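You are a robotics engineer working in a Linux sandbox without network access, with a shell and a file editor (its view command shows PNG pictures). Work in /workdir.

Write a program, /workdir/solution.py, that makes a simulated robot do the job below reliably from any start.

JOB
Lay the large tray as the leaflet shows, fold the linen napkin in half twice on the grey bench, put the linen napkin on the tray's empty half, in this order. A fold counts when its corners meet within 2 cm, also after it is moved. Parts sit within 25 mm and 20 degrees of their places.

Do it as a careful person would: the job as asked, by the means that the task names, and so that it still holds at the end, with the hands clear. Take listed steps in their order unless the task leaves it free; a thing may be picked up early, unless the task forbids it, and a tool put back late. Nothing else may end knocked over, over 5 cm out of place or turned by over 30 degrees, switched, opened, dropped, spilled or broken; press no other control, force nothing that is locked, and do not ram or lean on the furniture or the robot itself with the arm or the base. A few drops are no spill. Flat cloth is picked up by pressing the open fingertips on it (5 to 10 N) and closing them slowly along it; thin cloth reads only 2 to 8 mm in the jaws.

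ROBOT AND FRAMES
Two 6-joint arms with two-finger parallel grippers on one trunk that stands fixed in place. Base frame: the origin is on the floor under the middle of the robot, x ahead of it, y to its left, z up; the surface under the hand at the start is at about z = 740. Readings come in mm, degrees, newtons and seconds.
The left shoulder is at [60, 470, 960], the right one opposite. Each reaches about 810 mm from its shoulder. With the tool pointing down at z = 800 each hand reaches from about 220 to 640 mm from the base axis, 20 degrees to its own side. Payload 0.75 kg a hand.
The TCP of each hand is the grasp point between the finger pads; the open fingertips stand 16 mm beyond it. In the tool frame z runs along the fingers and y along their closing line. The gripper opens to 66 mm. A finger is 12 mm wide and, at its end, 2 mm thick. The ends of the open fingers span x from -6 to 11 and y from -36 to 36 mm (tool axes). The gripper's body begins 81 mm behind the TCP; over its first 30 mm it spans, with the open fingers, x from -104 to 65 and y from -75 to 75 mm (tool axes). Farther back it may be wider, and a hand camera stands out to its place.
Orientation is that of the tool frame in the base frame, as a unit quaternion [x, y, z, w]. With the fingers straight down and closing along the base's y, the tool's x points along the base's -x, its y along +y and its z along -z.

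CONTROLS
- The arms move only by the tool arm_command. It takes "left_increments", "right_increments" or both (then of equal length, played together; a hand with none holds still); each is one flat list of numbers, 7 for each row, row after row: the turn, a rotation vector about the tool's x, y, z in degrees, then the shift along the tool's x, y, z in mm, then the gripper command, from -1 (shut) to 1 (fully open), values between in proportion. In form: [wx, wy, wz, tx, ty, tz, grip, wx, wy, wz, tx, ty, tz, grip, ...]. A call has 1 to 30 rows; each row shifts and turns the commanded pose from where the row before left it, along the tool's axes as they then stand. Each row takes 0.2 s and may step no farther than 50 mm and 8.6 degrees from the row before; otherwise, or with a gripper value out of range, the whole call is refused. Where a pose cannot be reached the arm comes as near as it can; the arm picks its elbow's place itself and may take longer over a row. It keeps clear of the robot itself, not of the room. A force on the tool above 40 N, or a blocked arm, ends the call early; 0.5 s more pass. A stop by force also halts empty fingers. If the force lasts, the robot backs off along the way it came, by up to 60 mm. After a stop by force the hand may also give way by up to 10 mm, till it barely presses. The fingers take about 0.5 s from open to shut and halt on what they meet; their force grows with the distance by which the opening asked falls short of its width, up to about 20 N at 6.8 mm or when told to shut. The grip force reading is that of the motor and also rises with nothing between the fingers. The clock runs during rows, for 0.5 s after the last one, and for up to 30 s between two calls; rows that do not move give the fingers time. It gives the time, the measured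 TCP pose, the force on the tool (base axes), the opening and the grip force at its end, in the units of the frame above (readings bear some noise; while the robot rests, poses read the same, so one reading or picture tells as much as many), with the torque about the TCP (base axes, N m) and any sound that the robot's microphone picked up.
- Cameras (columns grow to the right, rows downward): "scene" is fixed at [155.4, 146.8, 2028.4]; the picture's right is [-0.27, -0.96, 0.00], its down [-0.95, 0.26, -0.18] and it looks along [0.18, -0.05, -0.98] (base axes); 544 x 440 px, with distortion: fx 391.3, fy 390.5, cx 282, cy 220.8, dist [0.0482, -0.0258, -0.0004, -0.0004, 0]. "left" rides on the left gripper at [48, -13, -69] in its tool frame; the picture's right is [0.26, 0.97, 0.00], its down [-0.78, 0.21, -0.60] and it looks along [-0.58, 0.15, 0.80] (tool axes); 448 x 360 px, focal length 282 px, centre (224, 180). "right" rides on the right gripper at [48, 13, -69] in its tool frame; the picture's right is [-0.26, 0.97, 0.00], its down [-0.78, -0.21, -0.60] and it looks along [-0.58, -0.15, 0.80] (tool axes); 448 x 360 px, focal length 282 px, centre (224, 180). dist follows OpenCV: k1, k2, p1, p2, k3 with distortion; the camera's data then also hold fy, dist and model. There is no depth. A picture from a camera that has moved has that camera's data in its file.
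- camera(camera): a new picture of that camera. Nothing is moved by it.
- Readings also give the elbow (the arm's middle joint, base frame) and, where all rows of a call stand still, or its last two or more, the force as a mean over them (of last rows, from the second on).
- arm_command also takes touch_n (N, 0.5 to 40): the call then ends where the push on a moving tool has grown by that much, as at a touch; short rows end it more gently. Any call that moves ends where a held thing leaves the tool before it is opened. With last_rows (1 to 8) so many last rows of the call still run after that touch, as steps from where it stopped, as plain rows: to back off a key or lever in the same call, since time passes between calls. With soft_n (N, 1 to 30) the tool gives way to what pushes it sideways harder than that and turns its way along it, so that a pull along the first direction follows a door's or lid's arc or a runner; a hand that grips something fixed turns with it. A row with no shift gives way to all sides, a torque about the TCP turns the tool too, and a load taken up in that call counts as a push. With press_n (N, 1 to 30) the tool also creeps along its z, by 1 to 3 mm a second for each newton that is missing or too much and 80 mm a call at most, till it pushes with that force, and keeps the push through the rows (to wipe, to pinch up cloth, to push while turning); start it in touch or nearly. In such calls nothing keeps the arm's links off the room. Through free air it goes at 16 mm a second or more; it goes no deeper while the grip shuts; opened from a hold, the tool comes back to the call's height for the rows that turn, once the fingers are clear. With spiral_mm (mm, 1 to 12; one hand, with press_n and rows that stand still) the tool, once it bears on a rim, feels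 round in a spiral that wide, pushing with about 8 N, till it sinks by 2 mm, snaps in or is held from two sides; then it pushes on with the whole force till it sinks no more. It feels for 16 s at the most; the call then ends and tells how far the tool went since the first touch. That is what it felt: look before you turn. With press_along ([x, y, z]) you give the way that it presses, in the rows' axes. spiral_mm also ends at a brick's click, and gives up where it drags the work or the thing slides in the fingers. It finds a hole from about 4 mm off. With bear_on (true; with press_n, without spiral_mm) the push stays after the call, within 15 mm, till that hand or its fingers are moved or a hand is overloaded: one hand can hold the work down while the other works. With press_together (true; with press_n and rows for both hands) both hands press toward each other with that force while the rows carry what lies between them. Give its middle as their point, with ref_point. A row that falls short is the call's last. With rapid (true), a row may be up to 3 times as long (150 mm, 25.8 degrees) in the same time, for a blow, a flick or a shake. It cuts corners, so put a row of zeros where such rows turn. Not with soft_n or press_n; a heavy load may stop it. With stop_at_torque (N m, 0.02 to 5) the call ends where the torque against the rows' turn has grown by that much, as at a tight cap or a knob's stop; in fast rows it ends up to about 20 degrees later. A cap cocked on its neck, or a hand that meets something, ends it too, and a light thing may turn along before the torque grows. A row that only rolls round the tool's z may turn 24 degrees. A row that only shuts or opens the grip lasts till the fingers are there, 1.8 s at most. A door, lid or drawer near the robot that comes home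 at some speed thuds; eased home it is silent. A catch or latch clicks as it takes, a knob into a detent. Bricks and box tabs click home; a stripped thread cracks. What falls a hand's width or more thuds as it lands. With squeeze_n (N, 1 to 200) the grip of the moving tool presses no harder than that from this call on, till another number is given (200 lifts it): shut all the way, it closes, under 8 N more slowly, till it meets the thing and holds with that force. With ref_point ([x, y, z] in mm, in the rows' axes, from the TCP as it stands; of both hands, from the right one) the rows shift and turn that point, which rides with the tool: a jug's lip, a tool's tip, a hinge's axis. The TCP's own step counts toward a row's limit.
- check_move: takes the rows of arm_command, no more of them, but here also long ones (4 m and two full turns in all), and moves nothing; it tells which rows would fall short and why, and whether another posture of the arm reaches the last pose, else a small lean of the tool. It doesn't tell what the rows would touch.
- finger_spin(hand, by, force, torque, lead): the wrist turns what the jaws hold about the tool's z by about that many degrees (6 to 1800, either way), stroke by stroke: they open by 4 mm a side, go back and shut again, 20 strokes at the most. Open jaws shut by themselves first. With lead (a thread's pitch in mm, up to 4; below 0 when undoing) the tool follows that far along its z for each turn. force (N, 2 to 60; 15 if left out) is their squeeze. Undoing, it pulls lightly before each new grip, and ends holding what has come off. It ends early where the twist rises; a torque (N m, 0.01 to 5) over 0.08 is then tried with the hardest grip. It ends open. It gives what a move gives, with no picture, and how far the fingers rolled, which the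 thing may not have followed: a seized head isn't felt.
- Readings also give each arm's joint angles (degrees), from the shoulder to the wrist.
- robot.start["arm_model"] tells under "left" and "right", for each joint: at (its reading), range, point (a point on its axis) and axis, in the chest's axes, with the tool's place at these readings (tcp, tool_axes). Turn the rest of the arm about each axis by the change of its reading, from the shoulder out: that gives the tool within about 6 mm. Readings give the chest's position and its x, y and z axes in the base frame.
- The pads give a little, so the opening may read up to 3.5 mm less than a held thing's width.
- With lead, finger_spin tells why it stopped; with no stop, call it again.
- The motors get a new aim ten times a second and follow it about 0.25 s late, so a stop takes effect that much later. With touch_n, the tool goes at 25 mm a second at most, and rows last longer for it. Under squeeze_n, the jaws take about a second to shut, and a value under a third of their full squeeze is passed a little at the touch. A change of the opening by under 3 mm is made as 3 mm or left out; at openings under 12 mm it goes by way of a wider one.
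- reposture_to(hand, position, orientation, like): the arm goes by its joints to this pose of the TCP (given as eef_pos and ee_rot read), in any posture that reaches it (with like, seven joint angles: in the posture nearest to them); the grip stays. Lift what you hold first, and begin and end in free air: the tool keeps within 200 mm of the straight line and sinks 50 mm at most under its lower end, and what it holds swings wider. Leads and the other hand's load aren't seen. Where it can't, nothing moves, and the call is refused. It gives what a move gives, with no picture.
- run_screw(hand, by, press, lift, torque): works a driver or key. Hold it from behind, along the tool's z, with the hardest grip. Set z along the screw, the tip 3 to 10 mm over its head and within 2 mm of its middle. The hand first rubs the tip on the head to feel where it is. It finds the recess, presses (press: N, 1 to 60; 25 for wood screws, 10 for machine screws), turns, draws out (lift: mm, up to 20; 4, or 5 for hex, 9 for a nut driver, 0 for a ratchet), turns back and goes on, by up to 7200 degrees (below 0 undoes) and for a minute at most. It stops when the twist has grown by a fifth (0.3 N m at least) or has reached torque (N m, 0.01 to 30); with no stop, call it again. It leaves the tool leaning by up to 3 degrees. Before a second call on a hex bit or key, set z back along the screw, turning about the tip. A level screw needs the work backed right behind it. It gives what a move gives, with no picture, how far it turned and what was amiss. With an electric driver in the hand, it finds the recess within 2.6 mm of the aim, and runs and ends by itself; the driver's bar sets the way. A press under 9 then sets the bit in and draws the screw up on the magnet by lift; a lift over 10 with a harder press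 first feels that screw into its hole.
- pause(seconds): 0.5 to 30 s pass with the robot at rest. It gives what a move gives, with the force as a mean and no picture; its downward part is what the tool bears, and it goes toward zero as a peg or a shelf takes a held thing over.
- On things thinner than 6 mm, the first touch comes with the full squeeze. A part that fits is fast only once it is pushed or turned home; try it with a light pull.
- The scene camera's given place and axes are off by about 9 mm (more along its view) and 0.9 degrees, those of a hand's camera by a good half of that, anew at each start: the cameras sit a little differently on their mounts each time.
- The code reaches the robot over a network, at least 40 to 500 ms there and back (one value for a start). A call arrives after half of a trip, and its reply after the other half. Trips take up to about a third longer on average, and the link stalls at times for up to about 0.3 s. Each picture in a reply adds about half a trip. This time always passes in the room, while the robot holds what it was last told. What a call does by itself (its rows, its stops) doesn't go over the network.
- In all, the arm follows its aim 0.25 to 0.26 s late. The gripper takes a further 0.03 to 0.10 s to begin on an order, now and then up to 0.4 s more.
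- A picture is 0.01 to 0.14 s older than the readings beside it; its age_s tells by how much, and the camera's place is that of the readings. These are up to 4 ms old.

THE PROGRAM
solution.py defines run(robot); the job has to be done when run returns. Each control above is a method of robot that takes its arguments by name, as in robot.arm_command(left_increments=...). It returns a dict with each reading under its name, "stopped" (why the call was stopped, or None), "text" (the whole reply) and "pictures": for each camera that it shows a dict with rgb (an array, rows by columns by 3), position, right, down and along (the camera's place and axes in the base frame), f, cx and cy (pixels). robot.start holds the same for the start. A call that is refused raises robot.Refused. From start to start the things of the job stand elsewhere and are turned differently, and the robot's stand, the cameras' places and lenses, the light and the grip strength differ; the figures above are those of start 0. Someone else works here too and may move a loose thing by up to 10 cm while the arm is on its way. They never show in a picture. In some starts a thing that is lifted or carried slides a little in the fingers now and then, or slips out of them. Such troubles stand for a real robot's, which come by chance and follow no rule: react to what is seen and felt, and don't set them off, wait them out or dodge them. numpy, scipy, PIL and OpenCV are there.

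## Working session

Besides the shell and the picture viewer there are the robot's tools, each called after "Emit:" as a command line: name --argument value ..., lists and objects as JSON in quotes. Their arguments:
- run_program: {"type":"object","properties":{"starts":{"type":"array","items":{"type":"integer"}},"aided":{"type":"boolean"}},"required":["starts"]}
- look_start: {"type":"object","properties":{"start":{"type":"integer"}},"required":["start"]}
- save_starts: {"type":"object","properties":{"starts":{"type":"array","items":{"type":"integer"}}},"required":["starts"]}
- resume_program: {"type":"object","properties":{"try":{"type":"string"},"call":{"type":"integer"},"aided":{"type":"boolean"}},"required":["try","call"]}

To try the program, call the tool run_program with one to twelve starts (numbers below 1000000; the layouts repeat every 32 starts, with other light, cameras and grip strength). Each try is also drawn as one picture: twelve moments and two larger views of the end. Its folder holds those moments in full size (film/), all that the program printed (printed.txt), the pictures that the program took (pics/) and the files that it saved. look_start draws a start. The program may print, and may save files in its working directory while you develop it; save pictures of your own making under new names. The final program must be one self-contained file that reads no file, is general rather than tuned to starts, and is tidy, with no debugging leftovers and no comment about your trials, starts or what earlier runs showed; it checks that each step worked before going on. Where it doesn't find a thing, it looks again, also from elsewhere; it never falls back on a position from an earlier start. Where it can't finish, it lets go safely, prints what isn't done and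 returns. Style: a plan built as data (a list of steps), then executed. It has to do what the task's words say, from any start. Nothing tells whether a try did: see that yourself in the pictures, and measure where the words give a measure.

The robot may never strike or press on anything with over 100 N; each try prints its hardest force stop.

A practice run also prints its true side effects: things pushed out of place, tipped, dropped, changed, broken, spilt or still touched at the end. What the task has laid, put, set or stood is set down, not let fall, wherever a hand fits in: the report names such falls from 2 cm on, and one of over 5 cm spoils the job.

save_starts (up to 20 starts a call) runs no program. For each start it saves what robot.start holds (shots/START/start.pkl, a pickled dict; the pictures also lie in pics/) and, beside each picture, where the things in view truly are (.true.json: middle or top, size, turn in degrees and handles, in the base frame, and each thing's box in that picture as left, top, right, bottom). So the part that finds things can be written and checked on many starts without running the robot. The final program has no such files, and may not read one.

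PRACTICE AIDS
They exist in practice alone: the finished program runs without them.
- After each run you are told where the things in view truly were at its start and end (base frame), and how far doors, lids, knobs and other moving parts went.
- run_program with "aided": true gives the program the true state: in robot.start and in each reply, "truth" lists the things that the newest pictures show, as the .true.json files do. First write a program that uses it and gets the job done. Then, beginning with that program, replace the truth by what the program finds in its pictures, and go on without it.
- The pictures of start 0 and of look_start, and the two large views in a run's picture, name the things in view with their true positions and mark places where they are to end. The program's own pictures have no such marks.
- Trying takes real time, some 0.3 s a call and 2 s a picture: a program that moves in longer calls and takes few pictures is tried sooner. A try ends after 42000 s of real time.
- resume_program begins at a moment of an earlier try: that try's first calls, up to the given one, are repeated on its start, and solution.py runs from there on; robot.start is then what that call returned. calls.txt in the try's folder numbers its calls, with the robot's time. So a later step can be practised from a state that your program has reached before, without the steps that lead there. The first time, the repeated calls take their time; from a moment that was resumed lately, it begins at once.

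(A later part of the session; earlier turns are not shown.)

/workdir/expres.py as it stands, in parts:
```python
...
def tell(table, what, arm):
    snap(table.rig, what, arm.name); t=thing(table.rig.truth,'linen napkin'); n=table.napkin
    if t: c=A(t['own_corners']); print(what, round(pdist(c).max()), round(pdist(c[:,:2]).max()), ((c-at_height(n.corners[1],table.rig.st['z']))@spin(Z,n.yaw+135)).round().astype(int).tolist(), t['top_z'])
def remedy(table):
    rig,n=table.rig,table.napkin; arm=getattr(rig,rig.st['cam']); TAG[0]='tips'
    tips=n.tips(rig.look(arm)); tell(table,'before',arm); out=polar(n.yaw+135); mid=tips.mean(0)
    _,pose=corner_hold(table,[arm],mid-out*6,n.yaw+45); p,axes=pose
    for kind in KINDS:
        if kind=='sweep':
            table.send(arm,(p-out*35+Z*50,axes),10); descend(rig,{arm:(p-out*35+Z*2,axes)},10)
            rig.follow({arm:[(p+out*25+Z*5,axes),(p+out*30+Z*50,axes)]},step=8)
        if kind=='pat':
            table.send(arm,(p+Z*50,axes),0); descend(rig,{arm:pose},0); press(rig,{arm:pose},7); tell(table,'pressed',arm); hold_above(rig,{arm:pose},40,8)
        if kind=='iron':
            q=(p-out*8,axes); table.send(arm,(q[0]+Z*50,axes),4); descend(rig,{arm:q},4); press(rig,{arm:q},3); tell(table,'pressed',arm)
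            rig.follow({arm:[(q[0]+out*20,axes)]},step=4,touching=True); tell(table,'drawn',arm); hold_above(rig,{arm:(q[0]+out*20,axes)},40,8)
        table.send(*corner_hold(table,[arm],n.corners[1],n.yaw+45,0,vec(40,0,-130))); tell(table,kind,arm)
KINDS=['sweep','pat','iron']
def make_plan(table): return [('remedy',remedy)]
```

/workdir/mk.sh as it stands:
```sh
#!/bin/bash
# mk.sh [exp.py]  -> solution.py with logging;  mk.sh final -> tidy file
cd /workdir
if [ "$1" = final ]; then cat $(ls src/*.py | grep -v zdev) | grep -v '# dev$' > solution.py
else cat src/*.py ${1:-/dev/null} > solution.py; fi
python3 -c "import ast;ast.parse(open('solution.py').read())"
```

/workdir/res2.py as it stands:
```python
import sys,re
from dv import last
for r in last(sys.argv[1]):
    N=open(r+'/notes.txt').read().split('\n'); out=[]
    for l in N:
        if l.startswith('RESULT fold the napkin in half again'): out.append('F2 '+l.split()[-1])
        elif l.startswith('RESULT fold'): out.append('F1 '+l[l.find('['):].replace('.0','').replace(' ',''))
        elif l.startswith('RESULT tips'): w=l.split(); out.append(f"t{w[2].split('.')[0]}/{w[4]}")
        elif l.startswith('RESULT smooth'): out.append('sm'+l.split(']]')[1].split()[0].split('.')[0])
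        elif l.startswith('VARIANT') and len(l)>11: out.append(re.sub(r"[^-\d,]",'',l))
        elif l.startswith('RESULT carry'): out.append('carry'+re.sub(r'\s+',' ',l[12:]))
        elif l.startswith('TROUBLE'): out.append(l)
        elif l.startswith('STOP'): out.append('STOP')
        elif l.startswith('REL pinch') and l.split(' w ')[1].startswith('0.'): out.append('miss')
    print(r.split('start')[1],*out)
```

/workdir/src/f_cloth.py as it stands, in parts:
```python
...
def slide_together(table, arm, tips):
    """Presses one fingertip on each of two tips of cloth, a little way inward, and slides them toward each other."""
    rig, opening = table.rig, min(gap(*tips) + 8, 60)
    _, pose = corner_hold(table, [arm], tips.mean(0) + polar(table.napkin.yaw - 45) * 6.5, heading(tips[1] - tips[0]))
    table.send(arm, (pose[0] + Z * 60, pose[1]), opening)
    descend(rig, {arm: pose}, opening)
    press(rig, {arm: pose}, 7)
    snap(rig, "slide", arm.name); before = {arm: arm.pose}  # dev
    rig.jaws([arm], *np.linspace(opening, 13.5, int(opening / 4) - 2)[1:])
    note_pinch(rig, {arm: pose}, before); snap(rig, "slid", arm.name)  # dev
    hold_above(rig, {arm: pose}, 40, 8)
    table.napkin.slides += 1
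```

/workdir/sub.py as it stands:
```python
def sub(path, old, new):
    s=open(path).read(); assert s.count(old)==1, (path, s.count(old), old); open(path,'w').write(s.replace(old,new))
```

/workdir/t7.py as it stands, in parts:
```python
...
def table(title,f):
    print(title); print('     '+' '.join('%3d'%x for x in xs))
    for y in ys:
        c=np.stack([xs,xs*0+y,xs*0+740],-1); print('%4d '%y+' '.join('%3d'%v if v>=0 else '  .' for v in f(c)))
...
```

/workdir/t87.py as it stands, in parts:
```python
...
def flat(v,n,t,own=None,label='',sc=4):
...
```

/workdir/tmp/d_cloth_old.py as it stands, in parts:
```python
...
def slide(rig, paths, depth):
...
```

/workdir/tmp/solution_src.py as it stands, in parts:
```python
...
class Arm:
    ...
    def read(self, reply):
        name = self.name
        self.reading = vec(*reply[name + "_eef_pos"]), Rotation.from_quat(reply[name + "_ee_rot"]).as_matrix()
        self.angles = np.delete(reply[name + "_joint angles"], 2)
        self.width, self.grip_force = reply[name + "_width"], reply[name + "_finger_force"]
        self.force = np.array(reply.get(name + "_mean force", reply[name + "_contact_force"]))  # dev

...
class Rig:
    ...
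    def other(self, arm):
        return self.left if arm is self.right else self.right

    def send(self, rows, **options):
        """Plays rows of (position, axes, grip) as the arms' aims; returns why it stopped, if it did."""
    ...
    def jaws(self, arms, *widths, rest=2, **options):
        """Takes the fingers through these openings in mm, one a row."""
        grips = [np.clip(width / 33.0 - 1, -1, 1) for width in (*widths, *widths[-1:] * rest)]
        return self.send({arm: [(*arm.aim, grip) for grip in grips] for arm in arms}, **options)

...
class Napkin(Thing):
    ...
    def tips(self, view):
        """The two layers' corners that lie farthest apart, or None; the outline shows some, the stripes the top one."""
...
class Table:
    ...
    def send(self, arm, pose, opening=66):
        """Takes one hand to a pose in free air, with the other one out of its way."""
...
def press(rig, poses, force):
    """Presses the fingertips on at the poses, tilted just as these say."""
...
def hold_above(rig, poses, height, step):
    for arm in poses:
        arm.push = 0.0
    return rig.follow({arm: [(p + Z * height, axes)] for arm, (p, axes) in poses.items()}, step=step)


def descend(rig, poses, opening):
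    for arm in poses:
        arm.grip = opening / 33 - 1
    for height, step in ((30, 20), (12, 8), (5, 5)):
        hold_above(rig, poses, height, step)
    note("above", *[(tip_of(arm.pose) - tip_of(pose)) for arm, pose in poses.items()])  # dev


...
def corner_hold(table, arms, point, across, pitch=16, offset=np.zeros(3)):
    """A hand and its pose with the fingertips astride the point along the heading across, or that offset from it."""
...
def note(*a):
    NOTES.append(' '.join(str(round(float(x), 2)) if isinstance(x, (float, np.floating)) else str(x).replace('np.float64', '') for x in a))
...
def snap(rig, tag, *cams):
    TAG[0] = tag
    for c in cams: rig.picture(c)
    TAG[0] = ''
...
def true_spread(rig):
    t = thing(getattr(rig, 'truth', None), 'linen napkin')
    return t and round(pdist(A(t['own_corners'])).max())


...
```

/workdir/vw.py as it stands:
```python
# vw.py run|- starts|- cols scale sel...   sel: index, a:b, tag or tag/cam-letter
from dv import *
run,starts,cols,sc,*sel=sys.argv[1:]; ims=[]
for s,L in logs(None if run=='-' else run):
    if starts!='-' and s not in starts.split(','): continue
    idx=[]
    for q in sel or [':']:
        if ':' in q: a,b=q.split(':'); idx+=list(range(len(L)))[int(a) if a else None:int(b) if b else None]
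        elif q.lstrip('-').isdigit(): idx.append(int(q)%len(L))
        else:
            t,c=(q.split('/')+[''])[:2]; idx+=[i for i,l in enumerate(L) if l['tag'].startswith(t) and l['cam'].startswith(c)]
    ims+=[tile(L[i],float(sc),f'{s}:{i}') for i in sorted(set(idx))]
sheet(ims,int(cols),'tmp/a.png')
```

```bash
cd /workdir && python3 - <<'EOF'
s=open('bodyA.py').read()
s=s.replace("        table.send(*corner_hold(table,[arm],n.corners[1]","""        if kind=='deep':
            q=(p-out*14,axes); table.send(arm,(q[0]+Z*50,axes),0); descend(rig,{arm:q},0); press(rig,{arm:q},9); tell(table,'pressed',arm); hold_above(rig,{arm:q},40,8)
        if kind=='spread':
            q=(p-out*6,axes); table.send(arm,(q[0]+Z*50,axes),8); descend(rig,{arm:q},8); press(rig,{arm:q},6); tell(table,'pressed',arm)
            rig.jaws([arm],12,16,20); tell(table,'opened',arm); hold_above(rig,{arm:q},40,8)
        table.send(*corner_hold(table,[arm],n.corners[1]""").replace("KINDS=['sweep','pat','iron']","KINDS=['pat','deep','spread']")
open('bodyA.py','w').write(s)
EOF
python3 mkres4.py bodyA.py 046:292:41 064:426:73 058:363:102 039:192:36 >/dev/null && ./mk.sh expres.py
```

```text
(no output)
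```

Emit:
resume_program --try "046_start292" --call 113 --aided true

```text
start 292: the program ran to its end; ended at 289 s after 36 calls; force stops 0; side effects: none; picture: runs/076_start292/film.png
truly, at the start (base frame, mm): green saucer middle [359.0, 208.0, 751.0], turned -117.0 degrees; green cup middle [550.0, 223.0, 771.0], turned -72.0 degrees; sugar sachet middle [649.0, -346.0, 781.0], turned -92.0 degrees; linen napkin middle [481.0, -106.0, 740.0], its own corners [[335.0, 28.0, 740.0], [347.0, -252.0, 740.0], [627.0, -240.0, 740.0], [615.0, 40.0, 740.0]], 100% lying open; grey bench top [610.0, -200.0, 740.0], turned -90.0 degrees; tray's empty half top [440.0, -382.0, 748.0], turned -90.0 degrees; large wooden tray middle [440.0, -465.0, 748.0], turned -90.0 degrees; sugar holder middle [649.0, -346.0, 752.0], turned -92.0 degrees
truly, at the end (base frame, mm): green saucer middle [359.0, 208.0, 751.0], turned -117.0 degrees; green cup middle [550.0, 223.0, 771.0], turned -72.0 degrees; sugar sachet middle [649.0, -346.0, 781.0], turned -92.0 degrees; linen napkin middle [431.0, 7.0, 745.0], its own corners [[380.0, 68.0, 746.0], [378.0, 67.0, 742.0], [386.0, 77.0, 740.0], [384.0, 66.0, 759.0]], 19% lying open; grey bench top [610.0, -200.0, 740.0], turned -90.0 degrees; tray's empty half top [440.0, -382.0, 748.0], turned -90.0 degrees; large wooden tray middle [440.0, -465.0, 748.0], turned -90.0 degrees
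before 27 16 [[-4, 18, 13], [-4, 19, 10], [2, 5, 0], [-6, 14, 24]] 764.0
pressed 12 12 [[-1, 15, 0], [-2, 16, 0], [2, 5, 1], [3, 6, 2]] 758.0
pat 18 11 [[0, 16, 9], [0, 17, 5], [2, 5, 0], [2, 10, 18]] 758.0
pressed 14 11 [[1, 15, 3], [1, 16, 1], [3, 5, 1], [2, 11, 13]] 758.0
deep 19 12 [[4, 12, 9], [5, 14, 6], [6, 2, 0], [6, 6, 19]] 759.0
pressed 15 11 [[4, 12, 3], [4, 13, 0], [6, 2, 1], [6, 5, 12]] 757.0
opened 13 12 [[1, 10, 2], [3, 13, 0], [4, 1, 1], [-1, 7, 11]] 756.0
spread 22 13 [[3, 12, 6], [3, 14, 2], [5, 1, 0], [-1, 10, 19]] 759.0
```

Emit:
resume_program --try "064_start426" --call 234 --aided true

```text
start 426: the program ran to its end; ended at 600 s after 36 calls; force stops 0; side effects: none; picture: runs/077_start426/film.png
truly, at the start (base frame, mm): green saucer middle [368.0, 233.0, 751.0], turned -86.0 degrees; green cup middle [552.0, 271.0, 771.0], turned 130.0 degrees; sugar sachet middle [582.0, -230.0, 781.0], turned -88.0 degrees; linen napkin middle [381.0, -53.0, 740.0], its own corners [[248.0, 94.0, 740.0], [234.0, -186.0, 740.0], [514.0, -199.0, 740.0], [528.0, 80.0, 740.0]], 100% lying open; grey bench top [560.0, -150.0, 740.0], turned -90.0 degrees; tray's empty half top [390.0, -332.0, 748.0], turned -90.0 degrees; microwave timer dial middle [550.0, 827.0, 1007.0], turned to 0.0 degrees (shut 0.0, open 300.0); microwave power dial middle [550.0, 827.0, 1104.0], turned to 180.0 degrees (shut 0.0, open 180.0); large wooden tray middle [390.0, -415.0, 748.0], turned -90.0 degrees; sugar holder middle [582.0, -230.0, 752.0], turned -88.0 degrees
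truly, at the end (base frame, mm): green saucer middle [424.0, -493.0, 759.0], turned -84.0 degrees; green cup middle [406.0, -491.0, 786.0], turned -172.0 degrees; sugar sachet middle [308.0, -505.0, 750.0], turned 180.0 degrees; linen napkin middle [460.0, 18.0, 747.0], its own corners [[419.0, 86.0, 740.0], [431.0, 84.0, 748.0], [425.0, 83.0, 742.0], [421.0, 72.0, 741.0]], 17% lying open; grey bench top [560.0, -150.0, 740.0], turned -90.0 degrees; tray's empty half top [390.0, -332.0, 748.0], turned -90.0 degrees; large wooden tray middle [390.0, -415.0, 748.0], turned -90.0 degrees
truly, parts that move: microwave timer dial turns from 0 (shut) to 300 (open) degrees: 0 at the start, 0 to 0 on the way, 0 at the end; microwave power dial turns from 0 (shut) to 180 (open) degrees: 180 at the start, 180 to 180 on the way, 180 at the end
before 25 12 [[-12, 3, 0], [-23, 1, 23], [-18, 1, 10], [-23, 8, 5]] 763.0
pressed 13 13 [[-11, 2, 0], [-22, 3, 0], [-16, -2, 0], [-23, 7, 0]] 763.0
pat 15 13 [[-10, 2, 0], [-20, 3, 11], [-16, -1, 6], [-22, 7, 4]] 764.0
pressed 14 14 [[-10, 2, 0], [-21, 4, 8], [-16, -1, 1], [-23, 7, 0]] 763.0
deep 16 12 [[-10, 3, 0], [-20, 3, 12], [-14, -1, 5], [-21, 7, 4]] 765.0
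pressed 12 12 [[-13, 1, 0], [-19, 0, 2], [-17, -4, 1], [-24, 6, 0]] 762.0
opened 16 16 [[-13, 1, 0], [-21, -9, 1], [-18, -4, 1], [-25, 6, 0]] 762.0
spread 17 16 [[-11, 0, 0], [-19, -9, 8], [-17, -4, 2], [-24, 6, 1]] 764.0
```

```bash
cd /workdir && python3 - <<'EOF'
from sub import sub
sub('src/f_cloth.py','''    """Presses one fingertip on each of two tips of cloth, a little way inward, and slides them toward each other."""''','''    """Presses one fingertip on each of two tips of cloth, slides them toward each other and pats the pleat flat."""''')
sub('src/f_cloth.py','''    hold_above(rig, {arm: pose}, 40, 8)
    table.napkin.slides += 1''','''    hold_above(rig, {arm: pose}, 40, 8)
    snap(rig, "lifted", arm.name); note("RESULT lifted", true_spread(rig))  # dev
    rig.jaws([arm], 0)
    descend(rig, {arm: pose}, 0)
    press(rig, {arm: pose}, 7)
    hold_above(rig, {arm: pose}, 40, 8)
    arm.grip = 1.0
    table.napkin.slides += 1''')
sub('res2.py',"        elif l.startswith('RESULT smooth')","        elif l.startswith('RESULT lifted'): out.append('>'+l.split()[-1])\n        elif l.startswith('RESULT smooth')")
EOF
cat exp.py | head -20; cat > expC.py <<'EOF'
EOF
./mk.sh && grep -n "def send" -A10 src/d_table.py | head -14
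```

```text
def vary(k): VARIANT.update(kind=k % 3, reach=(70, 100, 130)[k // 3 % 3], along=(-50, 0, 50)[k // 9 % 3])
def rumple(table):
    rig, napkin = table.rig, table.napkin
    table.locate(napkin); c = napkin.centre; v = VARIANT
    if v['kind'] == 0:
        slide_apart(table, A([c + vec(v['along'], 115, 0), c - Y * 115]), A([-Y * v['reach'], Y * 5]))
    else:
        arm, pose = corner_hold(table, [rig.left], c + vec(v['along'], 110 if v['kind'] == 1 else 60, 0), 90)
        table.send(arm, (pose[0] + Z * 60, pose[1]), 40); pinch(rig, {arm: pose}, 40, 7)
        rig.follow({arm: [(pose[0] + Z * 55, pose[1]), (pose[0] + Z * 45 - Y * v['reach'], pose[1])]}, step=20)
        rig.jaws([arm], 40); rig.move(arm, arm.pose[0] + Z * 60)
_make_plan = make_plan
def make_plan(table):
    plan = _make_plan(table)
    return plan[:5] + [('rumple', rumple)] + plan[5:]
65:    def send(self, arm, pose, opening=66):
66-        """Takes one hand to a pose in free air, with the other one out of its way."""
67-        self.park(self.rig.other(arm))
68-        arm.grip = opening / 33 - 1
69-        for _ in range(2):
70-            stopped = self.rig.travel({arm: pose}, self.blocks(), rest=3)
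71-            if not stopped or "out of reach" in stopped:
72-                return
73-            self.rig.move(arm, arm.pose[0] + Z * 40)
74-        raise Trouble(f"the {arm.name} hand met something on its way")
75-
```

```bash
cd /workdir && python3 - <<'EOF'
from sub import sub
sub('src/f_cloth.py','''    arm.grip = 1.0
    table.napkin.slides += 1''','''    table.napkin.slides += 1''')
EOF
./mk.sh && tail -22 src/f_cloth.py
```

```text
    if eases[hand, best] < 0:
        raise Trouble("no hand reaches the napkin's corner")
    return arms[hand], (positions[best], axes[best])


def slide_together(table, arm, tips):
    """Presses one fingertip on each of two tips of cloth, slides them toward each other and pats the pleat flat."""
    rig, opening = table.rig, min(gap(*tips) + 8, 60)
    _, pose = corner_hold(table, [arm], tips.mean(0) + polar(table.napkin.yaw - 45) * 6.5, heading(tips[1] - tips[0]))
    table.send(arm, (pose[0] + Z * 60, pose[1]), opening)
    descend(rig, {arm: pose}, opening)
    press(rig, {arm: pose}, 7)
    snap(rig, "slide", arm.name); before = {arm: arm.pose}  # dev
    rig.jaws([arm], *np.linspace(opening, 13.5, int(opening / 4) - 2)[1:])
    note_pinch(rig, {arm: pose}, before); snap(rig, "slid", arm.name)  # dev
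    hold_above(rig, {arm: pose}, 40, 8)
    snap(rig, "lifted", arm.name); note("RESULT lifted", true_spread(rig))  # dev
    rig.jaws([arm], 0)
    descend(rig, {arm: pose}, 0)
    press(rig, {arm: pose}, 7)
    hold_above(rig, {arm: pose}, 40, 8)
    table.napkin.slides += 1
```

Emit:
run_program --starts '[1200,1201,1202,1203,1204,1205,1206,1207,1208,1209,1210,1211]' --aided true

```text
start 1200: the program ran to its end; ended at 526 s after 251 calls; force stops 0; side effects: none; picture: runs/078_start1200/film.png
truly, at the start (base frame, mm): green saucer middle [395.0, 283.0, 751.0], turned -4.0 degrees; green cup middle [560.0, 353.0, 771.0], turned -97.0 degrees; sugar sachet middle [574.0, -117.0, 781.0], turned -82.0 degrees; linen napkin middle [400.0, 50.0, 740.0], its own corners [[255.0, 185.0, 740.0], [265.0, -95.0, 740.0], [545.0, -85.0, 740.0], [535.0, 195.0, 740.0]], 100% lying open; grey bench top [560.0, -50.0, 740.0], turned -90.0 degrees; tray's empty half top [390.0, -232.0, 748.0], turned -90.0 degrees; brass finial middle [350.0, -1040.0, 775.0], turned -90.0 degrees; brass finial middle [400.0, -1040.0, 775.0], turned -90.0 degrees; brass finial middle [450.0, -1040.0, 775.0], turned -90.0 degrees; dark post middle [350.0, -1090.0, 830.0], turned -90.0 degrees; dark post middle [400.0, -1090.0, 830.0], turned -90.0 degrees; dark post middle [450.0, -1090.0, 830.0], turned -90.0 degrees; drip needle middle [499.0, -1092.0, 805.0], turned -90.0 degrees
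truly, at the end (base frame, mm): green saucer middle [429.0, -399.0, 759.0], turned -5.0 degrees; green cup middle [411.0, -398.0, 786.0], turned 177.0 degrees; sugar sachet middle [313.0, -401.0, 750.0], turned -180.0 degrees; linen napkin middle [380.0, -230.0, 754.0], its own corners [[333.0, -167.0, 748.0], [325.0, -177.0, 756.0], [324.0, -163.0, 761.0], [330.0, -166.0, 748.0]], 17% lying open; grey bench top [560.0, -50.0, 740.0], turned -90.0 degrees; tray's empty half top [390.0, -232.0, 748.0], turned -90.0 degrees; large wooden tray middle [390.0, -315.0, 748.0], turned -90.0 degrees

start 1201: the program ran to its end; ended at 557 s after 268 calls; force stops 0; side effects: none; picture: runs/078_start1201/film.png
truly, at the start (base frame, mm): green saucer middle [387.0, 304.0, 751.0], turned -111.0 degrees; green cup middle [610.0, 305.0, 771.0], turned -8.0 degrees; sugar sachet middle [619.0, -268.0, 781.0], turned -100.0 degrees; linen napkin middle [432.0, -13.0, 740.0], its own corners [[284.0, 119.0, 740.0], [300.0, -161.0, 740.0], [580.0, -145.0, 740.0], [564.0, 135.0, 740.0]], 100% lying open; grey bench top [610.0, -100.0, 740.0], turned -90.0 degrees; tray's empty half top [440.0, -282.0, 748.0], turned -90.0 degrees; brass finial middle [400.0, -1090.0, 775.0], turned -90.0 degrees; brass finial middle [450.0, -1090.0, 775.0], turned -90.0 degrees; dark post middle [400.0, -1140.0, 830.0], turned -90.0 degrees; dark post middle [450.0, -1140.0, 830.0], turned -90.0 degrees
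truly, at the end (base frame, mm): green saucer middle [473.0, -444.0, 759.0], turned -109.0 degrees; green cup middle [462.0, -446.0, 787.0], turned -170.0 degrees; sugar sachet middle [361.0, -454.0, 750.0], turned -180.0 degrees; linen napkin middle [457.0, -286.0, 754.0], its own corners [[409.0, -218.0, 760.0], [417.0, -221.0, 760.0], [413.0, -214.0, 761.0], [406.0, -226.0, 761.0]], 17% lying open; grey bench top [610.0, -100.0, 740.0], turned -90.0 degrees; tray's empty half top [440.0, -282.0, 748.0], turned -90.0 degrees; large wooden tray middle [440.0, -365.0, 748.0], turned -90.0 degrees

start 1202: the program ran to its end; ended at 656 s after 275 calls; force stops 0; side effects: none; picture: runs/078_start1202/film.png
truly, at the start (base frame, mm): green saucer middle [442.0, 325.0, 751.0], turned 33.0 degrees; green cup middle [641.0, 392.0, 771.0], turned -73.0 degrees; sugar sachet middle [687.0, -157.0, 781.0], turned -75.0 degrees; linen napkin middle [531.0, 58.0, 740.0], its own corners [[379.0, 185.0, 740.0], [404.0, -94.0, 740.0], [683.0, -69.0, 740.0], [658.0, 210.0, 740.0]], 100% lying open; grey bench top [660.0, -50.0, 740.0], turned -90.0 degrees; tray's empty half top [490.0, -232.0, 748.0], turned -90.0 degrees
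truly, at the end (base frame, mm): green saucer middle [526.0, -403.0, 759.0], turned 33.0 degrees; green cup middle [516.0, -403.0, 787.0], turned -170.0 degrees; sugar sachet middle [411.0, -397.0, 750.0], turned 0.0 degrees; linen napkin middle [491.0, -228.0, 754.0], its own corners [[435.0, -171.0, 748.0], [436.0, -178.0, 749.0], [435.0, -178.0, 749.0], [434.0, -179.0, 748.0]], 16% lying open; grey bench top [660.0, -50.0, 740.0], turned -90.0 degrees; tray's empty half top [490.0, -232.0, 748.0], turned -90.0 degrees

start 1203: the program ran to its end; ended at 590 s after 285 calls; force stops 0; side effects: none; picture: runs/078_start1203/film.png
truly, at the start (base frame, mm): green saucer middle [356.0, 232.0, 751.0], turned 173.0 degrees; green cup middle [553.0, 218.0, 771.0], turned -134.0 degrees; sugar sachet middle [640.0, -296.0, 781.0], turned -87.0 degrees; linen napkin middle [419.0, -49.0, 740.0], its own corners [[280.0, 92.0, 740.0], [278.0, -188.0, 740.0], [558.0, -190.0, 740.0], [560.0, 90.0, 740.0]], 100% lying open; grey bench top [610.0, -150.0, 740.0], turned -90.0 degrees; tray's empty half top [440.0, -332.0, 748.0], turned -90.0 degrees; large wooden tray middle [440.0, -415.0, 748.0], turned -90.0 degrees; sugar holder middle [640.0, -296.0, 752.0], turned -87.0 degrees
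truly, at the end (base frame, mm): green saucer middle [474.0, -497.0, 759.0], turned 172.0 degrees; green cup middle [465.0, -496.0, 787.0], turned -176.0 degrees; sugar sachet middle [358.0, -508.0, 750.0], turned -179.0 degrees; linen napkin middle [439.0, -330.0, 752.0], its own corners [[378.0, -269.0, 748.0], [376.0, -275.0, 754.0], [375.0, -276.0, 749.0], [381.0, -272.0, 749.0]], 17% lying open; grey bench top [610.0, -150.0, 740.0], turned -90.0 degrees; tray's empty half top [440.0, -332.0, 748.0], turned -90.0 degrees; large wooden tray middle [440.0, -415.0, 748.0], turned -90.0 degrees

start 1204: the program ran to its end; ended at 503 s after 250 calls; force stops 0; side effects: none; picture: runs/078_start1204/film.png
truly, at the start (base frame, mm): green saucer middle [433.0, 304.0, 751.0], turned -156.0 degrees; green cup middle [638.0, 226.0, 771.0], turned 146.0 degrees; sugar sachet middle [619.0, -240.0, 781.0], turned -83.0 degrees; linen napkin middle [450.0, -50.0, 740.0], its own corners [[305.0, 85.0, 740.0], [315.0, -195.0, 740.0], [595.0, -185.0, 740.0], [585.0, 95.0, 740.0]], 100% lying open; grey bench top [610.0, -150.0, 740.0], turned -90.0 degrees; tray's empty half top [440.0, -332.0, 748.0], turned -90.0 degrees; microwave timer dial middle [600.0, 827.0, 1007.0], turned to 0.0 degrees (shut 0.0, open 300.0); microwave power dial middle [600.0, 827.0, 1104.0], turned to 180.0 degrees (shut 0.0, open 180.0); large wooden tray middle [440.0, -415.0, 748.0], turned -90.0 degrees; sugar holder middle [619.0, -240.0, 752.0], turned -83.0 degrees
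truly, at the end (base frame, mm): green saucer middle [474.0, -502.0, 759.0], turned -151.0 degrees; green cup middle [454.0, -496.0, 788.0], turned -171.0 degrees; sugar sachet middle [358.0, -499.0, 750.0], turned -1.0 degrees; linen napkin middle [439.0, -327.0, 753.0], its own corners [[383.0, -263.0, 748.0], [379.0, -270.0, 751.0], [387.0, -269.0, 750.0], [379.0, -273.0, 750.0]], 17% lying open; grey bench top [610.0, -150.0, 740.0], turned -90.0 degrees; tray's empty half top [440.0, -332.0, 748.0], turned -90.0 degrees; large wooden tray middle [440.0, -415.0, 748.0], turned -90.0 degrees
truly, parts that move: microwave timer dial turns from 0 (shut) to 300 (open) degrees: 0 at the start, 0 to 0 on the way, 0 at the end; microwave power dial turns from 0 (shut) to 180 (open) degrees: 180 at the start, 180 to 180 on the way, 180 at the end

start 1205: the program ran to its end; ended at 520 s after 245 calls; force stops 0; side effects: none; picture: runs/078_start1205/film.png
truly, at the start (base frame, mm): green saucer middle [400.0, 292.0, 751.0], turned -94.0 degrees; green cup middle [619.0, 289.0, 771.0], turned 80.0 degrees; sugar sachet middle [678.0, -173.0, 781.0], turned -88.0 degrees; linen napkin middle [497.0, -9.0, 740.0], its own corners [[351.0, 124.0, 740.0], [364.0, -155.0, 740.0], [643.0, -142.0, 740.0], [630.0, 137.0, 740.0]], 100% lying open; grey bench top [660.0, -100.0, 740.0], turned -90.0 degrees; tray's empty half top [490.0, -282.0, 748.0], turned -90.0 degrees; large wooden tray middle [490.0, -365.0, 748.0], turned -90.0 degrees; microwave timer dial middle [650.0, 876.0, 1007.0], turned to 0.0 degrees (shut 0.0, open 300.0); microwave power dial middle [650.0, 876.0, 1104.0], turned to 180.0 degrees (shut 0.0, open 180.0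); sugar holder middle [678.0, -173.0, 752.0], turned -88.0 degrees
truly, at the end (base frame, mm): green saucer middle [526.0, -451.0, 759.0], turned -97.0 degrees; green cup middle [508.0, -453.0, 786.0], turned -171.0 degrees; sugar sachet middle [413.0, -458.0, 750.0], turned -1.0 degrees; linen napkin middle [491.0, -280.0, 753.0], its own corners [[440.0, -212.0, 759.0], [440.0, -215.0, 760.0], [437.0, -209.0, 760.0], [439.0, -216.0, 758.0]], 16% lying open; grey bench top [660.0, -100.0, 740.0], turned -90.0 degrees; tray's empty half top [490.0, -282.0, 748.0], turned -90.0 degrees; large wooden tray middle [490.0, -365.0, 748.0], turned -90.0 degrees
truly, parts that move: microwave timer dial turns from 0 (shut) to 300 (open) degrees: 0 at the start, 0 to 0 on the way, 0 at the end; microwave power dial turns from 0 (shut) to 180 (open) degrees: 180 at the start, 180 to 180 on the way, 180 at the end

start 1206: the program ran to its end; ended at 518 s after 232 calls; force stops 0; side effects: none; picture: runs/078_start1206/film.png
truly, at the start (base frame, mm): green saucer middle [376.0, 236.0, 751.0], turned -69.0 degrees; green cup middle [605.0, 142.0, 771.0], turned -85.0 degrees; sugar sachet middle [582.0, -224.0, 781.0], turned -99.0 degrees; linen napkin middle [374.0, -39.0, 740.0], its own corners [[220.0, 86.0, 740.0], [249.0, -193.0, 740.0], [528.0, -163.0, 740.0], [499.0, 115.0, 740.0]], 100% lying open; grey bench top [560.0, -150.0, 740.0], turned -90.0 degrees; tray's empty half top [390.0, -332.0, 748.0], turned -90.0 degrees; microwave timer dial middle [550.0, 827.0, 1007.0], turned to 0.0 degrees (shut 0.0, open 300.0); large wooden tray middle [390.0, -415.0, 748.0], turned -90.0 degrees
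truly, at the end (base frame, mm): green saucer middle [424.0, -494.0, 759.0], turned -66.0 degrees; green cup middle [409.0, -495.0, 786.0], turned 177.0 degrees; sugar sachet middle [307.0, -504.0, 750.0], turned -180.0 degrees; linen napkin middle [401.0, -335.0, 753.0], its own corners [[341.0, -271.0, 748.0], [341.0, -272.0, 751.0], [338.0, -273.0, 750.0], [337.0, -283.0, 750.0]], 17% lying open; grey bench top [560.0, -150.0, 740.0], turned -90.0 degrees; tray's empty half top [390.0, -332.0, 748.0], turned -90.0 degrees; large wooden tray middle [390.0, -415.0, 748.0], turned -90.0 degrees
truly, parts that move: microwave timer dial turns from 0 (shut) to 300 (open) degrees: 0 at the start, 0 to 0 on the way, 0 at the end

start 1207: the program ran to its end; ended at 562 s after 284 calls; force stops 0; side effects: none; picture: runs/078_start1207/film.png
truly, at the start (base frame, mm): green saucer middle [341.0, 288.0, 751.0], turned 15.0 degrees; green cup middle [693.0, 246.0, 771.0], turned -141.0 degrees; sugar sachet middle [593.0, -271.0, 781.0], turned -123.0 degrees; linen napkin middle [426.0, 23.0, 740.0], its own corners [[280.0, 157.0, 740.0], [292.0, -122.0, 740.0], [572.0, -111.0, 740.0], [560.0, 169.0, 740.0]], 100% lying open; grey bench top [560.0, -100.0, 740.0], turned -90.0 degrees; tray's empty half top [390.0, -282.0, 748.0], turned -90.0 degrees; microwave timer dial middle [550.0, 877.0, 1007.0], turned to 0.0 degrees (shut 0.0, open 300.0); microwave power dial middle [550.0, 877.0, 1104.0], turned to 180.0 degrees (shut 0.0, open 180.0); brass finial middle [400.0, -1090.0, 775.0], turned -90.0 degrees
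truly, at the end (base frame, mm): green saucer middle [425.0, -448.0, 759.0], turned 11.0 degrees; green cup middle [411.0, -447.0, 786.0], turned 173.0 degrees; sugar sachet middle [309.0, -456.0, 750.0], turned 180.0 degrees; linen napkin middle [392.0, -276.0, 753.0], its own corners [[344.0, -208.0, 751.0], [344.0, -217.0, 755.0], [347.0, -214.0, 754.0], [343.0, -218.0, 750.0]], 16% lying open; grey bench top [560.0, -100.0, 740.0], turned -90.0 degrees; tray's empty half top [390.0, -282.0, 748.0], turned -90.0 degrees; large wooden tray middle [390.0, -365.0, 748.0], turned -90.0 degrees
truly, parts that move: microwave timer dial turns from 0 (shut) to 300 (open) degrees: 0 at the start, 0 to 0 on the way, 0 at the end; microwave power dial turns from 0 (shut) to 180 (open) degrees: 180 at the start, 180 to 180 on the way, 180 at the end

start 1208: the program ran to its end; ended at 607 s after 286 calls; force stops 0; side effects: none; picture: runs/078_start1208/film.png
truly, at the start (base frame, mm): green saucer middle [364.0, 395.0, 751.0], turned 162.0 degrees; green cup middle [672.0, 206.0, 771.0], turned 24.0 degrees; sugar sachet middle [567.0, -120.0, 781.0], turned -83.0 degrees; linen napkin middle [400.0, 100.0, 740.0], its own corners [[255.0, 235.0, 740.0], [265.0, -45.0, 740.0], [545.0, -35.0, 740.0], [535.0, 245.0, 740.0]], 100% lying open; grey bench top [560.0, 0.0, 740.0], turned -90.0 degrees; tray's empty half top [390.0, -182.0, 748.0], turned -90.0 degrees; brass finial middle [450.0, -990.0, 775.0], turned -90.0 degrees; post board middle [420.0, -1040.0, 757.0], turned -90.0 degrees
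truly, at the end (base frame, mm): green saucer middle [425.0, -346.0, 759.0], turned 161.0 degrees; green cup middle [415.0, -345.0, 787.0], turned 169.0 degrees; sugar sachet middle [311.0, -349.0, 750.0], turned 180.0 degrees; linen napkin middle [380.0, -186.0, 754.0], its own corners [[307.0, -147.0, 750.0], [308.0, -148.0, 752.0], [306.0, -144.0, 750.0], [308.0, -154.0, 753.0]], 18% lying open; grey bench top [560.0, 0.0, 740.0], turned -90.0 degrees; tray's empty half top [390.0, -182.0, 748.0], turned -90.0 degrees; large wooden tray middle [390.0, -265.0, 748.0], turned -90.0 degrees

start 1209: the program ran to its end; ended at 729 s after 359 calls; force stops 0; side effects: none; picture: runs/078_start1209/film.png
truly, at the start (base frame, mm): green saucer middle [378.0, 326.0, 751.0], turned 154.0 degrees; green cup middle [580.0, 347.0, 771.0], turned -50.0 degrees; sugar sachet middle [618.0, -240.0, 781.0], turned -82.0 degrees; linen napkin middle [491.0, 11.0, 740.0], its own corners [[333.0, 131.0, 740.0], [371.0, -147.0, 740.0], [649.0, -109.0, 740.0], [611.0, 169.0, 740.0]], 100% lying open; grey bench top [610.0, -100.0, 740.0], turned -90.0 degrees; tray's empty half top [440.0, -282.0, 748.0], turned -90.0 degrees; microwave timer dial middle [600.0, 876.0, 1007.0], turned to 0.0 degrees (shut 0.0, open 300.0)
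truly, at the end (base frame, mm): green saucer middle [473.0, -446.0, 759.0], turned 157.0 degrees; green cup middle [453.0, -447.0, 786.0], turned 175.0 degrees; sugar sachet middle [357.0, -450.0, 750.0], turned 179.0 degrees; linen napkin middle [429.0, -265.0, 754.0], its own corners [[377.0, -220.0, 748.0], [406.0, -205.0, 753.0], [388.0, -198.0, 753.0], [384.0, -209.0, 748.0]], 16% lying open; grey bench top [610.0, -100.0, 740.0], turned -90.0 degrees; tray's empty half top [440.0, -282.0, 748.0], turned -90.0 degrees; large wooden tray middle [440.0, -365.0, 748.0], turned -90.0 degrees
truly, parts that move: microwave timer dial turns from 0 (shut) to 300 (open) degrees: 0 at the start, 0 to 0 on the way, 0 at the end
The napkin's corners are not seen to meet.

start 1210: the program ran to its end; ended at 537 s after 249 calls; force stops 0; side effects: none; picture: runs/078_start1210/film.png
truly, at the start (base frame, mm): green saucer middle [342.0, 343.0, 751.0], turned 70.0 degrees; green cup middle [569.0, 315.0, 771.0], turned 39.0 degrees; sugar sachet middle [619.0, -193.0, 781.0], turned -100.0 degrees; linen napkin middle [423.0, 3.0, 740.0], its own corners [[277.0, 137.0, 740.0], [289.0, -143.0, 740.0], [569.0, -131.0, 740.0], [557.0, 149.0, 740.0]], 100% lying open; grey bench top [560.0, -100.0, 740.0], turned -90.0 degrees; tray's empty half top [390.0, -282.0, 748.0], turned -90.0 degrees
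truly, at the end (base frame, mm): green saucer middle [424.0, -452.0, 759.0], turned 74.0 degrees; green cup middle [415.0, -455.0, 787.0], turned -170.0 degrees; sugar sachet middle [307.0, -453.0, 750.0], turned 0.0 degrees; linen napkin middle [384.0, -281.0, 753.0], its own corners [[321.0, -232.0, 748.0], [324.0, -240.0, 752.0], [317.0, -229.0, 748.0], [312.0, -237.0, 749.0]], 16% lying open; grey bench top [560.0, -100.0, 740.0], turned -90.0 degrees; tray's empty half top [390.0, -282.0, 748.0], turned -90.0 degrees; large wooden tray middle [390.0, -365.0, 748.0], turned -90.0 degrees

start 1211: the program ran to its end; ended at 529 s after 244 calls; force stops 0; side effects: none; picture: runs/078_start1211/film.png
truly, at the start (base frame, mm): green saucer middle [482.0, 217.0, 751.0], turned -161.0 degrees; green cup middle [692.0, 196.0, 771.0], turned -48.0 degrees; sugar sachet middle [638.0, -384.0, 781.0], turned -101.0 degrees; linen napkin middle [450.0, -100.0, 740.0], its own corners [[305.0, 35.0, 740.0], [315.0, -245.0, 740.0], [595.0, -235.0, 740.0], [585.0, 45.0, 740.0]], 100% lying open; grey bench top [610.0, -200.0, 740.0], turned -90.0 degrees; tray's empty half top [440.0, -382.0, 748.0], turned -90.0 degrees; large wooden tray middle [440.0, -465.0, 748.0], turned -90.0 degrees; microwave timer dial middle [600.0, 777.0, 1007.0], turned to 0.0 degrees (shut 0.0, open 300.0); sugar holder middle [638.0, -384.0, 752.0], turned -101.0 degrees; leaflet middle [819.0, -323.0, 873.0], turned -81.0 degrees
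truly, at the end (base frame, mm): green saucer middle [477.0, -554.0, 759.0], turned -162.0 degrees; green cup middle [463.0, -559.0, 787.0], turned 171.0 degrees; sugar sachet middle [361.0, -551.0, 750.0], turned 0.0 degrees; linen napkin middle [443.0, -371.0, 752.0], its own corners [[388.0, -304.0, 751.0], [385.0, -297.0, 748.0], [395.0, -297.0, 748.0], [391.0, -307.0, 752.0]], 18% lying open; grey bench top [610.0, -200.0, 740.0], turned -90.0 degrees; tray's empty half top [440.0, -382.0, 748.0], turned -90.0 degrees; large wooden tray middle [440.0, -465.0, 748.0], turned -90.0 degrees
truly, parts that move: microwave timer dial turns from 0 (shut) to 300 (open) degrees: 0 at the start, 0 to 0 on the way, 0 at the end
```

```bash
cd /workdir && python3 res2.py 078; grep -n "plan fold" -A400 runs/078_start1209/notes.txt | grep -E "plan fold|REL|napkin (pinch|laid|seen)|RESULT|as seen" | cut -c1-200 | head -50
```

```text
1200 F1 [9,15,15,9] F2 14 t14/14 carry [-15.9 -7.6 0. ] -7.26 t21/24 >18 t5/16
1201 F1 [2,5,5,2] F2 26 t22/26 >13 t10/13 carry [ 9.7 -9.6 0. ] -18.1 t10/14
1202 F1 [5,2,2,5] F2 29 t29/29 >9 t16/12 >6 t16/7 carry [-4.5 -2.3 0. ] -3.17 t11/8
1203 F1 [2,5,5,2] F2 13 t7/13 carry [-11.3 -1.6 0. ] -5.11 t20/18 >20 t10/9
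1204 F1 [22,7,7,22] F2 31 t31/31 >12 t12/13 carry [-10.3 -0.2 0. ] -9.61 t10/11
1205 F1 [2,6,6,2] F2 9 t5/9 carry [-11.6 -0.6 0. ] -11.52 t4/8
1206 F1 [3,4,4,3] F2 12 t4/12 carry [ 0.9 -10.6 0. ] -6.08 t8/13
1207 F1 [14,4,4,14] F2 17 t15/17 >10 t6/10 carry [-5.5 -0.3 0. ] -18.33 t25/20 >11 t10/10
1208 STOP F1 [5,3,3,5] F2 22 t25/22 >11 t4/12 carry [-16. -13.2 0. ] 8.82 t6/11
1209 STOP F1 [57,24,24,57] F2 73 t18/73 >68 t11/68 carry [-15.4 3.8 0. ] -0.81 t63/64 >40 t42/43 >40 t37/44 >38 t34/41 >28 t27/33
1210 F1 [18,11,11,18] F2 17 t20/17 >16 t15/13 carry [-17.6 -2.7 0. ] 8.14 t16/14
1211 F1 [2,5,5,2] STOP F2 11 t9/11 carry [-5.8 6.5 0. ] -12.9 t12/12
177:plan fold [492.8   4.9 740. ] 99.92 to [440.  40. 740.] 15.0 [ -4.  -4.  30. -30.] [12. 12. 30. 30.] ease 7.73 run 185.0 half 124.0
179-as seen [ 0.3 -0.1  0. ] 39 61
181-as seen [ 0.3 -0.4  0. ] 32 61
184-REL pinch l level 0.1 -0.0 shift 0.9 1.7 z 0.4 F 10 w 1.5 None
185-REL pinch r level 0.0 -0.0 shift 0.5 -0.6 z -0.1 F 17 w 2.0 None
188-  napkin pinch [[361, 126, 740], [415, -148, 740], [621, -115, 740], [580, 162, 740]] 753.0 0.8 [[361, 126], [415, -148], [621, -115], [580, 162]]
189-REL eased 0.0 2.0
191-REL raised 0.0 2.0
194-REL pinch l level -0.0 0.1 shift 0.6 2.5 z 0.2 F 17 w 2.0 None
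196-  napkin pinch [[390, 139, 740], [413, -140, 741], [625, -118, 740], [589, 160, 740]] 754.0 0.77 [[390, 139], [413, -140], [625, -118], [589, 160]]
197-REL eased 1.8 2.0
198-REL raised 1.8 2.0
199-REL up 1.8 2.0 None
204-REL laid 1.8 2.0 None
206-  napkin laid [[563, 150, 742], [297, 104, 741], [266, 104, 740], [535, 184, 740]] 762.0 0.44 [[266, 104], [304, 2], [573, 82], [535, 184]]
211-  napkin seen [[570, 139, 743], [292, 101, 741], [268, 103, 740], [536, 185, 740]] 755.0 0.46 [[268, 103], [309, -5], [569, 55], [536, 185]]
212-RESULT fold the napkin in half 408.7 [57.0, 24.0, 24.0, 57.0]
217-  napkin seen [[570, 139, 743], [292, 101, 741], [268, 103, 740], [536, 185, 740]] 755.0 0.46 [[268, 103], [309, -5], [569, 55], [536, 185]]
218:plan fold [421.2  82.1 740. ] 106.2 to [470.   0. 740.] 90.0 [36. 36. 30. 10.] [40. 40. 30. 10.] ease 7.56 run 230.0 half 41.71
220-as seen [0.3 2.1 0. ] 14 42
222-as seen [-0.9  0.1  0. ] 34 42
225-REL pinch l level 0.0 0.2 shift -0.1 0.1 z 2.3 F 17 w 1.8 None
226-REL pinch r level -0.1 -0.3 shift 1.2 1.7 z 2.1 F 18 w 2.5 None
229-  napkin pinch [[543, 126, 742], [329, 112, 741], [305, 117, 740], [506, 176, 740]] 773.0 0.35 [[305, 117], [342, 7], [537, 45], [506, 176]]
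230-REL eased 1.8 2.5
231-REL raised 1.8 2.5
234-REL pinch l level -0.1 -0.0 shift 0.3 0.9 z 2.3 F 17 w 2.0 None
236-  napkin pinch [[525, 148, 744], [341, 115, 754], [329, 139, 751], [458, 175, 764]] 773.0 0.29 [[329, 139], [341, 24], [537, 71], [525, 148]]
237-REL eased 2.0 2.5
238-REL raised 2.0 2.5
239-REL up 2.0 2.2 None
242-REL laid 2.0 2.2 None
244-  napkin laid [[351, 19, 740], [398, 52, 760], [394, 80, 753], [391, 77, 751]] 769.0 0.19 [[394, 80], [370, -59], [471, -50], [468, 65]]
249-  napkin seen [[351, 20, 740], [399, 50, 761], [393, 78, 754], [391, 76, 752]] 761.0 0.2 [[393, 78], [369, -58], [483, -49], [487, 63]]
250-RESULT fold the napkin in half again 486.4 73
254-RESULT tips 18.45 true 73
259-REL pinch l level 0.1 0.1 shift -0.1 -0.3 z 1.5 F 10 w 13.8 None
262-RESULT lifted 68
268-RESULT tips 11.18 true 68
269-RESULT make the napkin's corners meet 529.6 68
277-  napkin seen [[346, 31, 740], [395, 67, 750], [391, 82, 746], [390, 82, 743]] 757.0 0.2 [[390, 82], [365, -46], [479, -36], [482, 77]]
283-as seen [1. 5. 0.] 7 15
288-  napkin seen [[346, 31, 740], [395, 67, 750], [391, 82, 746], [390, 82, 743]] 757.0 0.2 [[390, 82], [365, -46], [479, -36], [482, 77]]
294-as seen [0.8 5.5 0. ] 8 16
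297-REL pinch r level -2.7 -2.9 shift -0.8 -23.9 z 1.2 F 3 w 2.0 None
299-  napkin pinch [[353, 40, 740], [406, 69, 750], [404, 84, 749], [403, 85, 743]] 759.0 0.17 [[364, -40], [462, -41], [494, 61], [403, 85]]
300-REL drawn 2.0 None
307-  napkin seen [[363, -244, 748], [414, -214, 758], [408, -200, 757], [408, -200, 751]] 765.0 0.19 [[363, -244], [374, -325], [481, -320], [499, -216]]
308-RESULT carry [-15.4   3.8   0. ] -0.81
309-RESULT put the napkin on the tray's empty half 580.0 64
```

```bash
cd /workdir && grep -H -B3 -A4 "^STOP" runs/078_*/notes.txt | cut -c15-230; grep -H "^STOP" runs/0{53,58,59,64,68,70}_*/notes.txt | cut -c6-170; sed -n 182,194p runs/078_start1209/notes.txt | cut -c1-150
```

```text
1208/notes.txt-arrived cup [ 2.7 -1.3  4.2]
1208/notes.txt-pic 38 right shut None
1208/notes.txt-shut r t=243.0 pos [355.   28.5 798.8] lag [-2.5 -0.2 -6.3] [-0.1  0.4  0.1] F [ -8.4 -13.1   1.6] w 4.7 g 33.1 stop None
1208/notes.txt:STOP 248.0 stopped in row 9 (right hand): the held thing left the tool; the commanded pose is now the measured one [('right', [391.0, -48.0, 838.0], [2.0, 1.0, 0.0])]
1208/notes.txt-pic 39 right over None
1208/notes.txt-over r t=248.0 pos [390.7 -47.6 837.7] lag [ 1.8 -0.9  6.3] [ 0.4 -0.6 -0. ] F [1.5 0.6 0.1] w 0.0 g 25.4 stop stopped in row 9 (right hand): the held thing left the tool; the commanded pose is now the
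1208/notes.txt-pic 40 right locate cup None
1208/notes.txt-see cup 0.48 [341.5  20.6 740. ] 0.0

1209/notes.txt-pic 54 right pinch None
1209/notes.txt-  napkin pinch [[361, 126, 740], [415, -148, 740], [621, -115, 740], [580, 162, 740]] 753.0 0.8 [[361, 126], [415, -148], [621, -115], [580, 162]]
1209/notes.txt-REL eased 0.0 2.0
1209/notes.txt:STOP 359.1 stopped in row 3 (left hand): the held thing left the tool; the commanded pose is now the measured one [('left', [464.0, 130.0, 770.0], [2.0, -2.0, 0.0]), ('right', [509.0, -116.0, 767.0], [
1209/notes.txt-REL raised 0.0 2.0
1209/notes.txt-above [-0.5 -0.9  4.9]
1209/notes.txt-tilts [0.04]
1209/notes.txt-REL pinch l level -0.0 0.1 shift 0.6 2.5 z 0.2 F 17 w 2.0 None

1211/notes.txt-as seen [-1.9 -0.3  0. ] 39 44
1211/notes.txt-above [-1.3 -0.4  5.1] [0.1 0.6 5.6]
1211/notes.txt-tilts [-0.03, -0.13]
1211/notes.txt:STOP 426.9 stopped in row 11 (right hand): the held thing left the tool; the commanded pose is now the measured one [('left', [423.0, -30.0, 760.0], [-1.0, 1.0, 17.0]), ('right', [395.0, -119.0, 760.0]
1211/notes.txt-tilts [0.24, 0.08]
1211/notes.txt-REL pinch l level -0.2 -0.3 shift 0.9 0.5 z 1.9 F 17 w 1.9 None
1211/notes.txt-REL pinch r level 0.1 0.1 shift 1.3 1.3 z 2.4 F 20 w 2.2 None
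1211/notes.txt-pic 64 left pinch None
053_start321/notes.txt:STOP 245.5 stopped in row 20 (right hand): the held thing left the tool; the commanded pose is now the measured one [('right', [500.0, -264.0,
053_start335/notes.txt:STOP 134.9 stopped in row 7 (right hand): the held thing left the tool; the commanded pose is now the measured one [('right', [442.0, -160.0, 
058_start352/notes.txt:STOP 514.3 stopped in row 4 (left hand): the force on the tool passed its limit at 43 N (the readings are from after the stop); the commanded 
058_start355/notes.txt:STOP 286.4 stopped in row 1 (right hand): the held thing left the tool; the commanded pose is now the measured one [('right', [563.0, -56.0, 8
058_start360/notes.txt:STOP 282.8 left hand out of reach, approached as far as the arm can [('left', [459.0, -24.0, 760.0], [-8.0, 11.0, 14.0]), ('right', [454.0, -1
058_start360/notes.txt:STOP 283.8 left hand out of reach, approached as far as the arm can [('left', [459.0, -24.0, 760.0], [-6.0, 9.0, 14.0]), ('right', [454.0, -16
058_start361/notes.txt:STOP 137.6 stopped in row 9 (right hand): the held thing left the tool; the commanded pose is now the measured one [('right', [434.0, -190.0, 
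058_start362/notes.txt:STOP 351.8 left hand out of reach, approached as far as the arm can [('left', [402.0, -61.0, 831.0], [4.0, -6.0, 0.0])]
059_start391/notes.txt:STOP 132.7 stopped in row 3 (left hand): the held thing left the tool; the commanded pose is now the measured one [('left', [336.0, 247.0, 767
059_start399/notes.txt:STOP 144.8 stopped in row 10 (right hand): the held thing left the tool; the commanded pose is now the measured one [('right', [436.0, -213.0,
064_start430/notes.txt:STOP 212.4 stopped in row 10 (left hand): the held thing left the tool; the commanded pose is now the measured one [('left', [402.0, 218.0, 85
068_start498/notes.txt:STOP 577.3 stopped in row 5 (right hand): the held thing left the tool; the commanded pose is now the measured one [('right', [436.0, -187.0, 
068_start533/notes.txt:STOP 505.6 right hand out of reach, approached as far as the arm can [('right', [549.0, -309.0, 771.0], [-21.0, -4.0, 2.0])]
070_start1106/notes.txt:STOP 566.4 right hand out of reach, approached as far as the arm can [('right', [540.0, -253.0, 771.0], [-20.0, -4.0, 2.0])]
above [-0.8  0.5  4.5] [ 1.1 -1.1  6.2]
tilts [-0.12, 0.01]
REL pinch l level 0.1 -0.0 shift 0.9 1.7 z 0.4 F 10 w 1.5 None
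REL pinch r level 0.0 -0.0 shift 0.5 -0.6 z -0.1 F 17 w 2.0 None
pic 53 left pinch None
pic 54 right pinch None
  napkin pinch [[361, 126, 740], [415, -148, 740], [621, -115, 740], [580, 162, 740]] 753.0 0.8 [[361, 126], [415, -148], [621, -115], [580, 162]]
REL eased 0.0 2.0
STOP 359.1 stopped in row 3 (left hand): the held thing left the tool; the commanded pose is now the measured one [('left', [464.0, 130.0, 770.0], [2.
REL raised 0.0 2.0
above [-0.5 -0.9  4.9]
tilts [0.04]
REL pinch l level -0.0 0.1 shift 0.6 2.5 z 0.2 F 17 w 2.0 None
```

```bash
cd /workdir && python3 vw.py 078 1209 4 0.9 pinch hang laid
```

```text
(no output)
```

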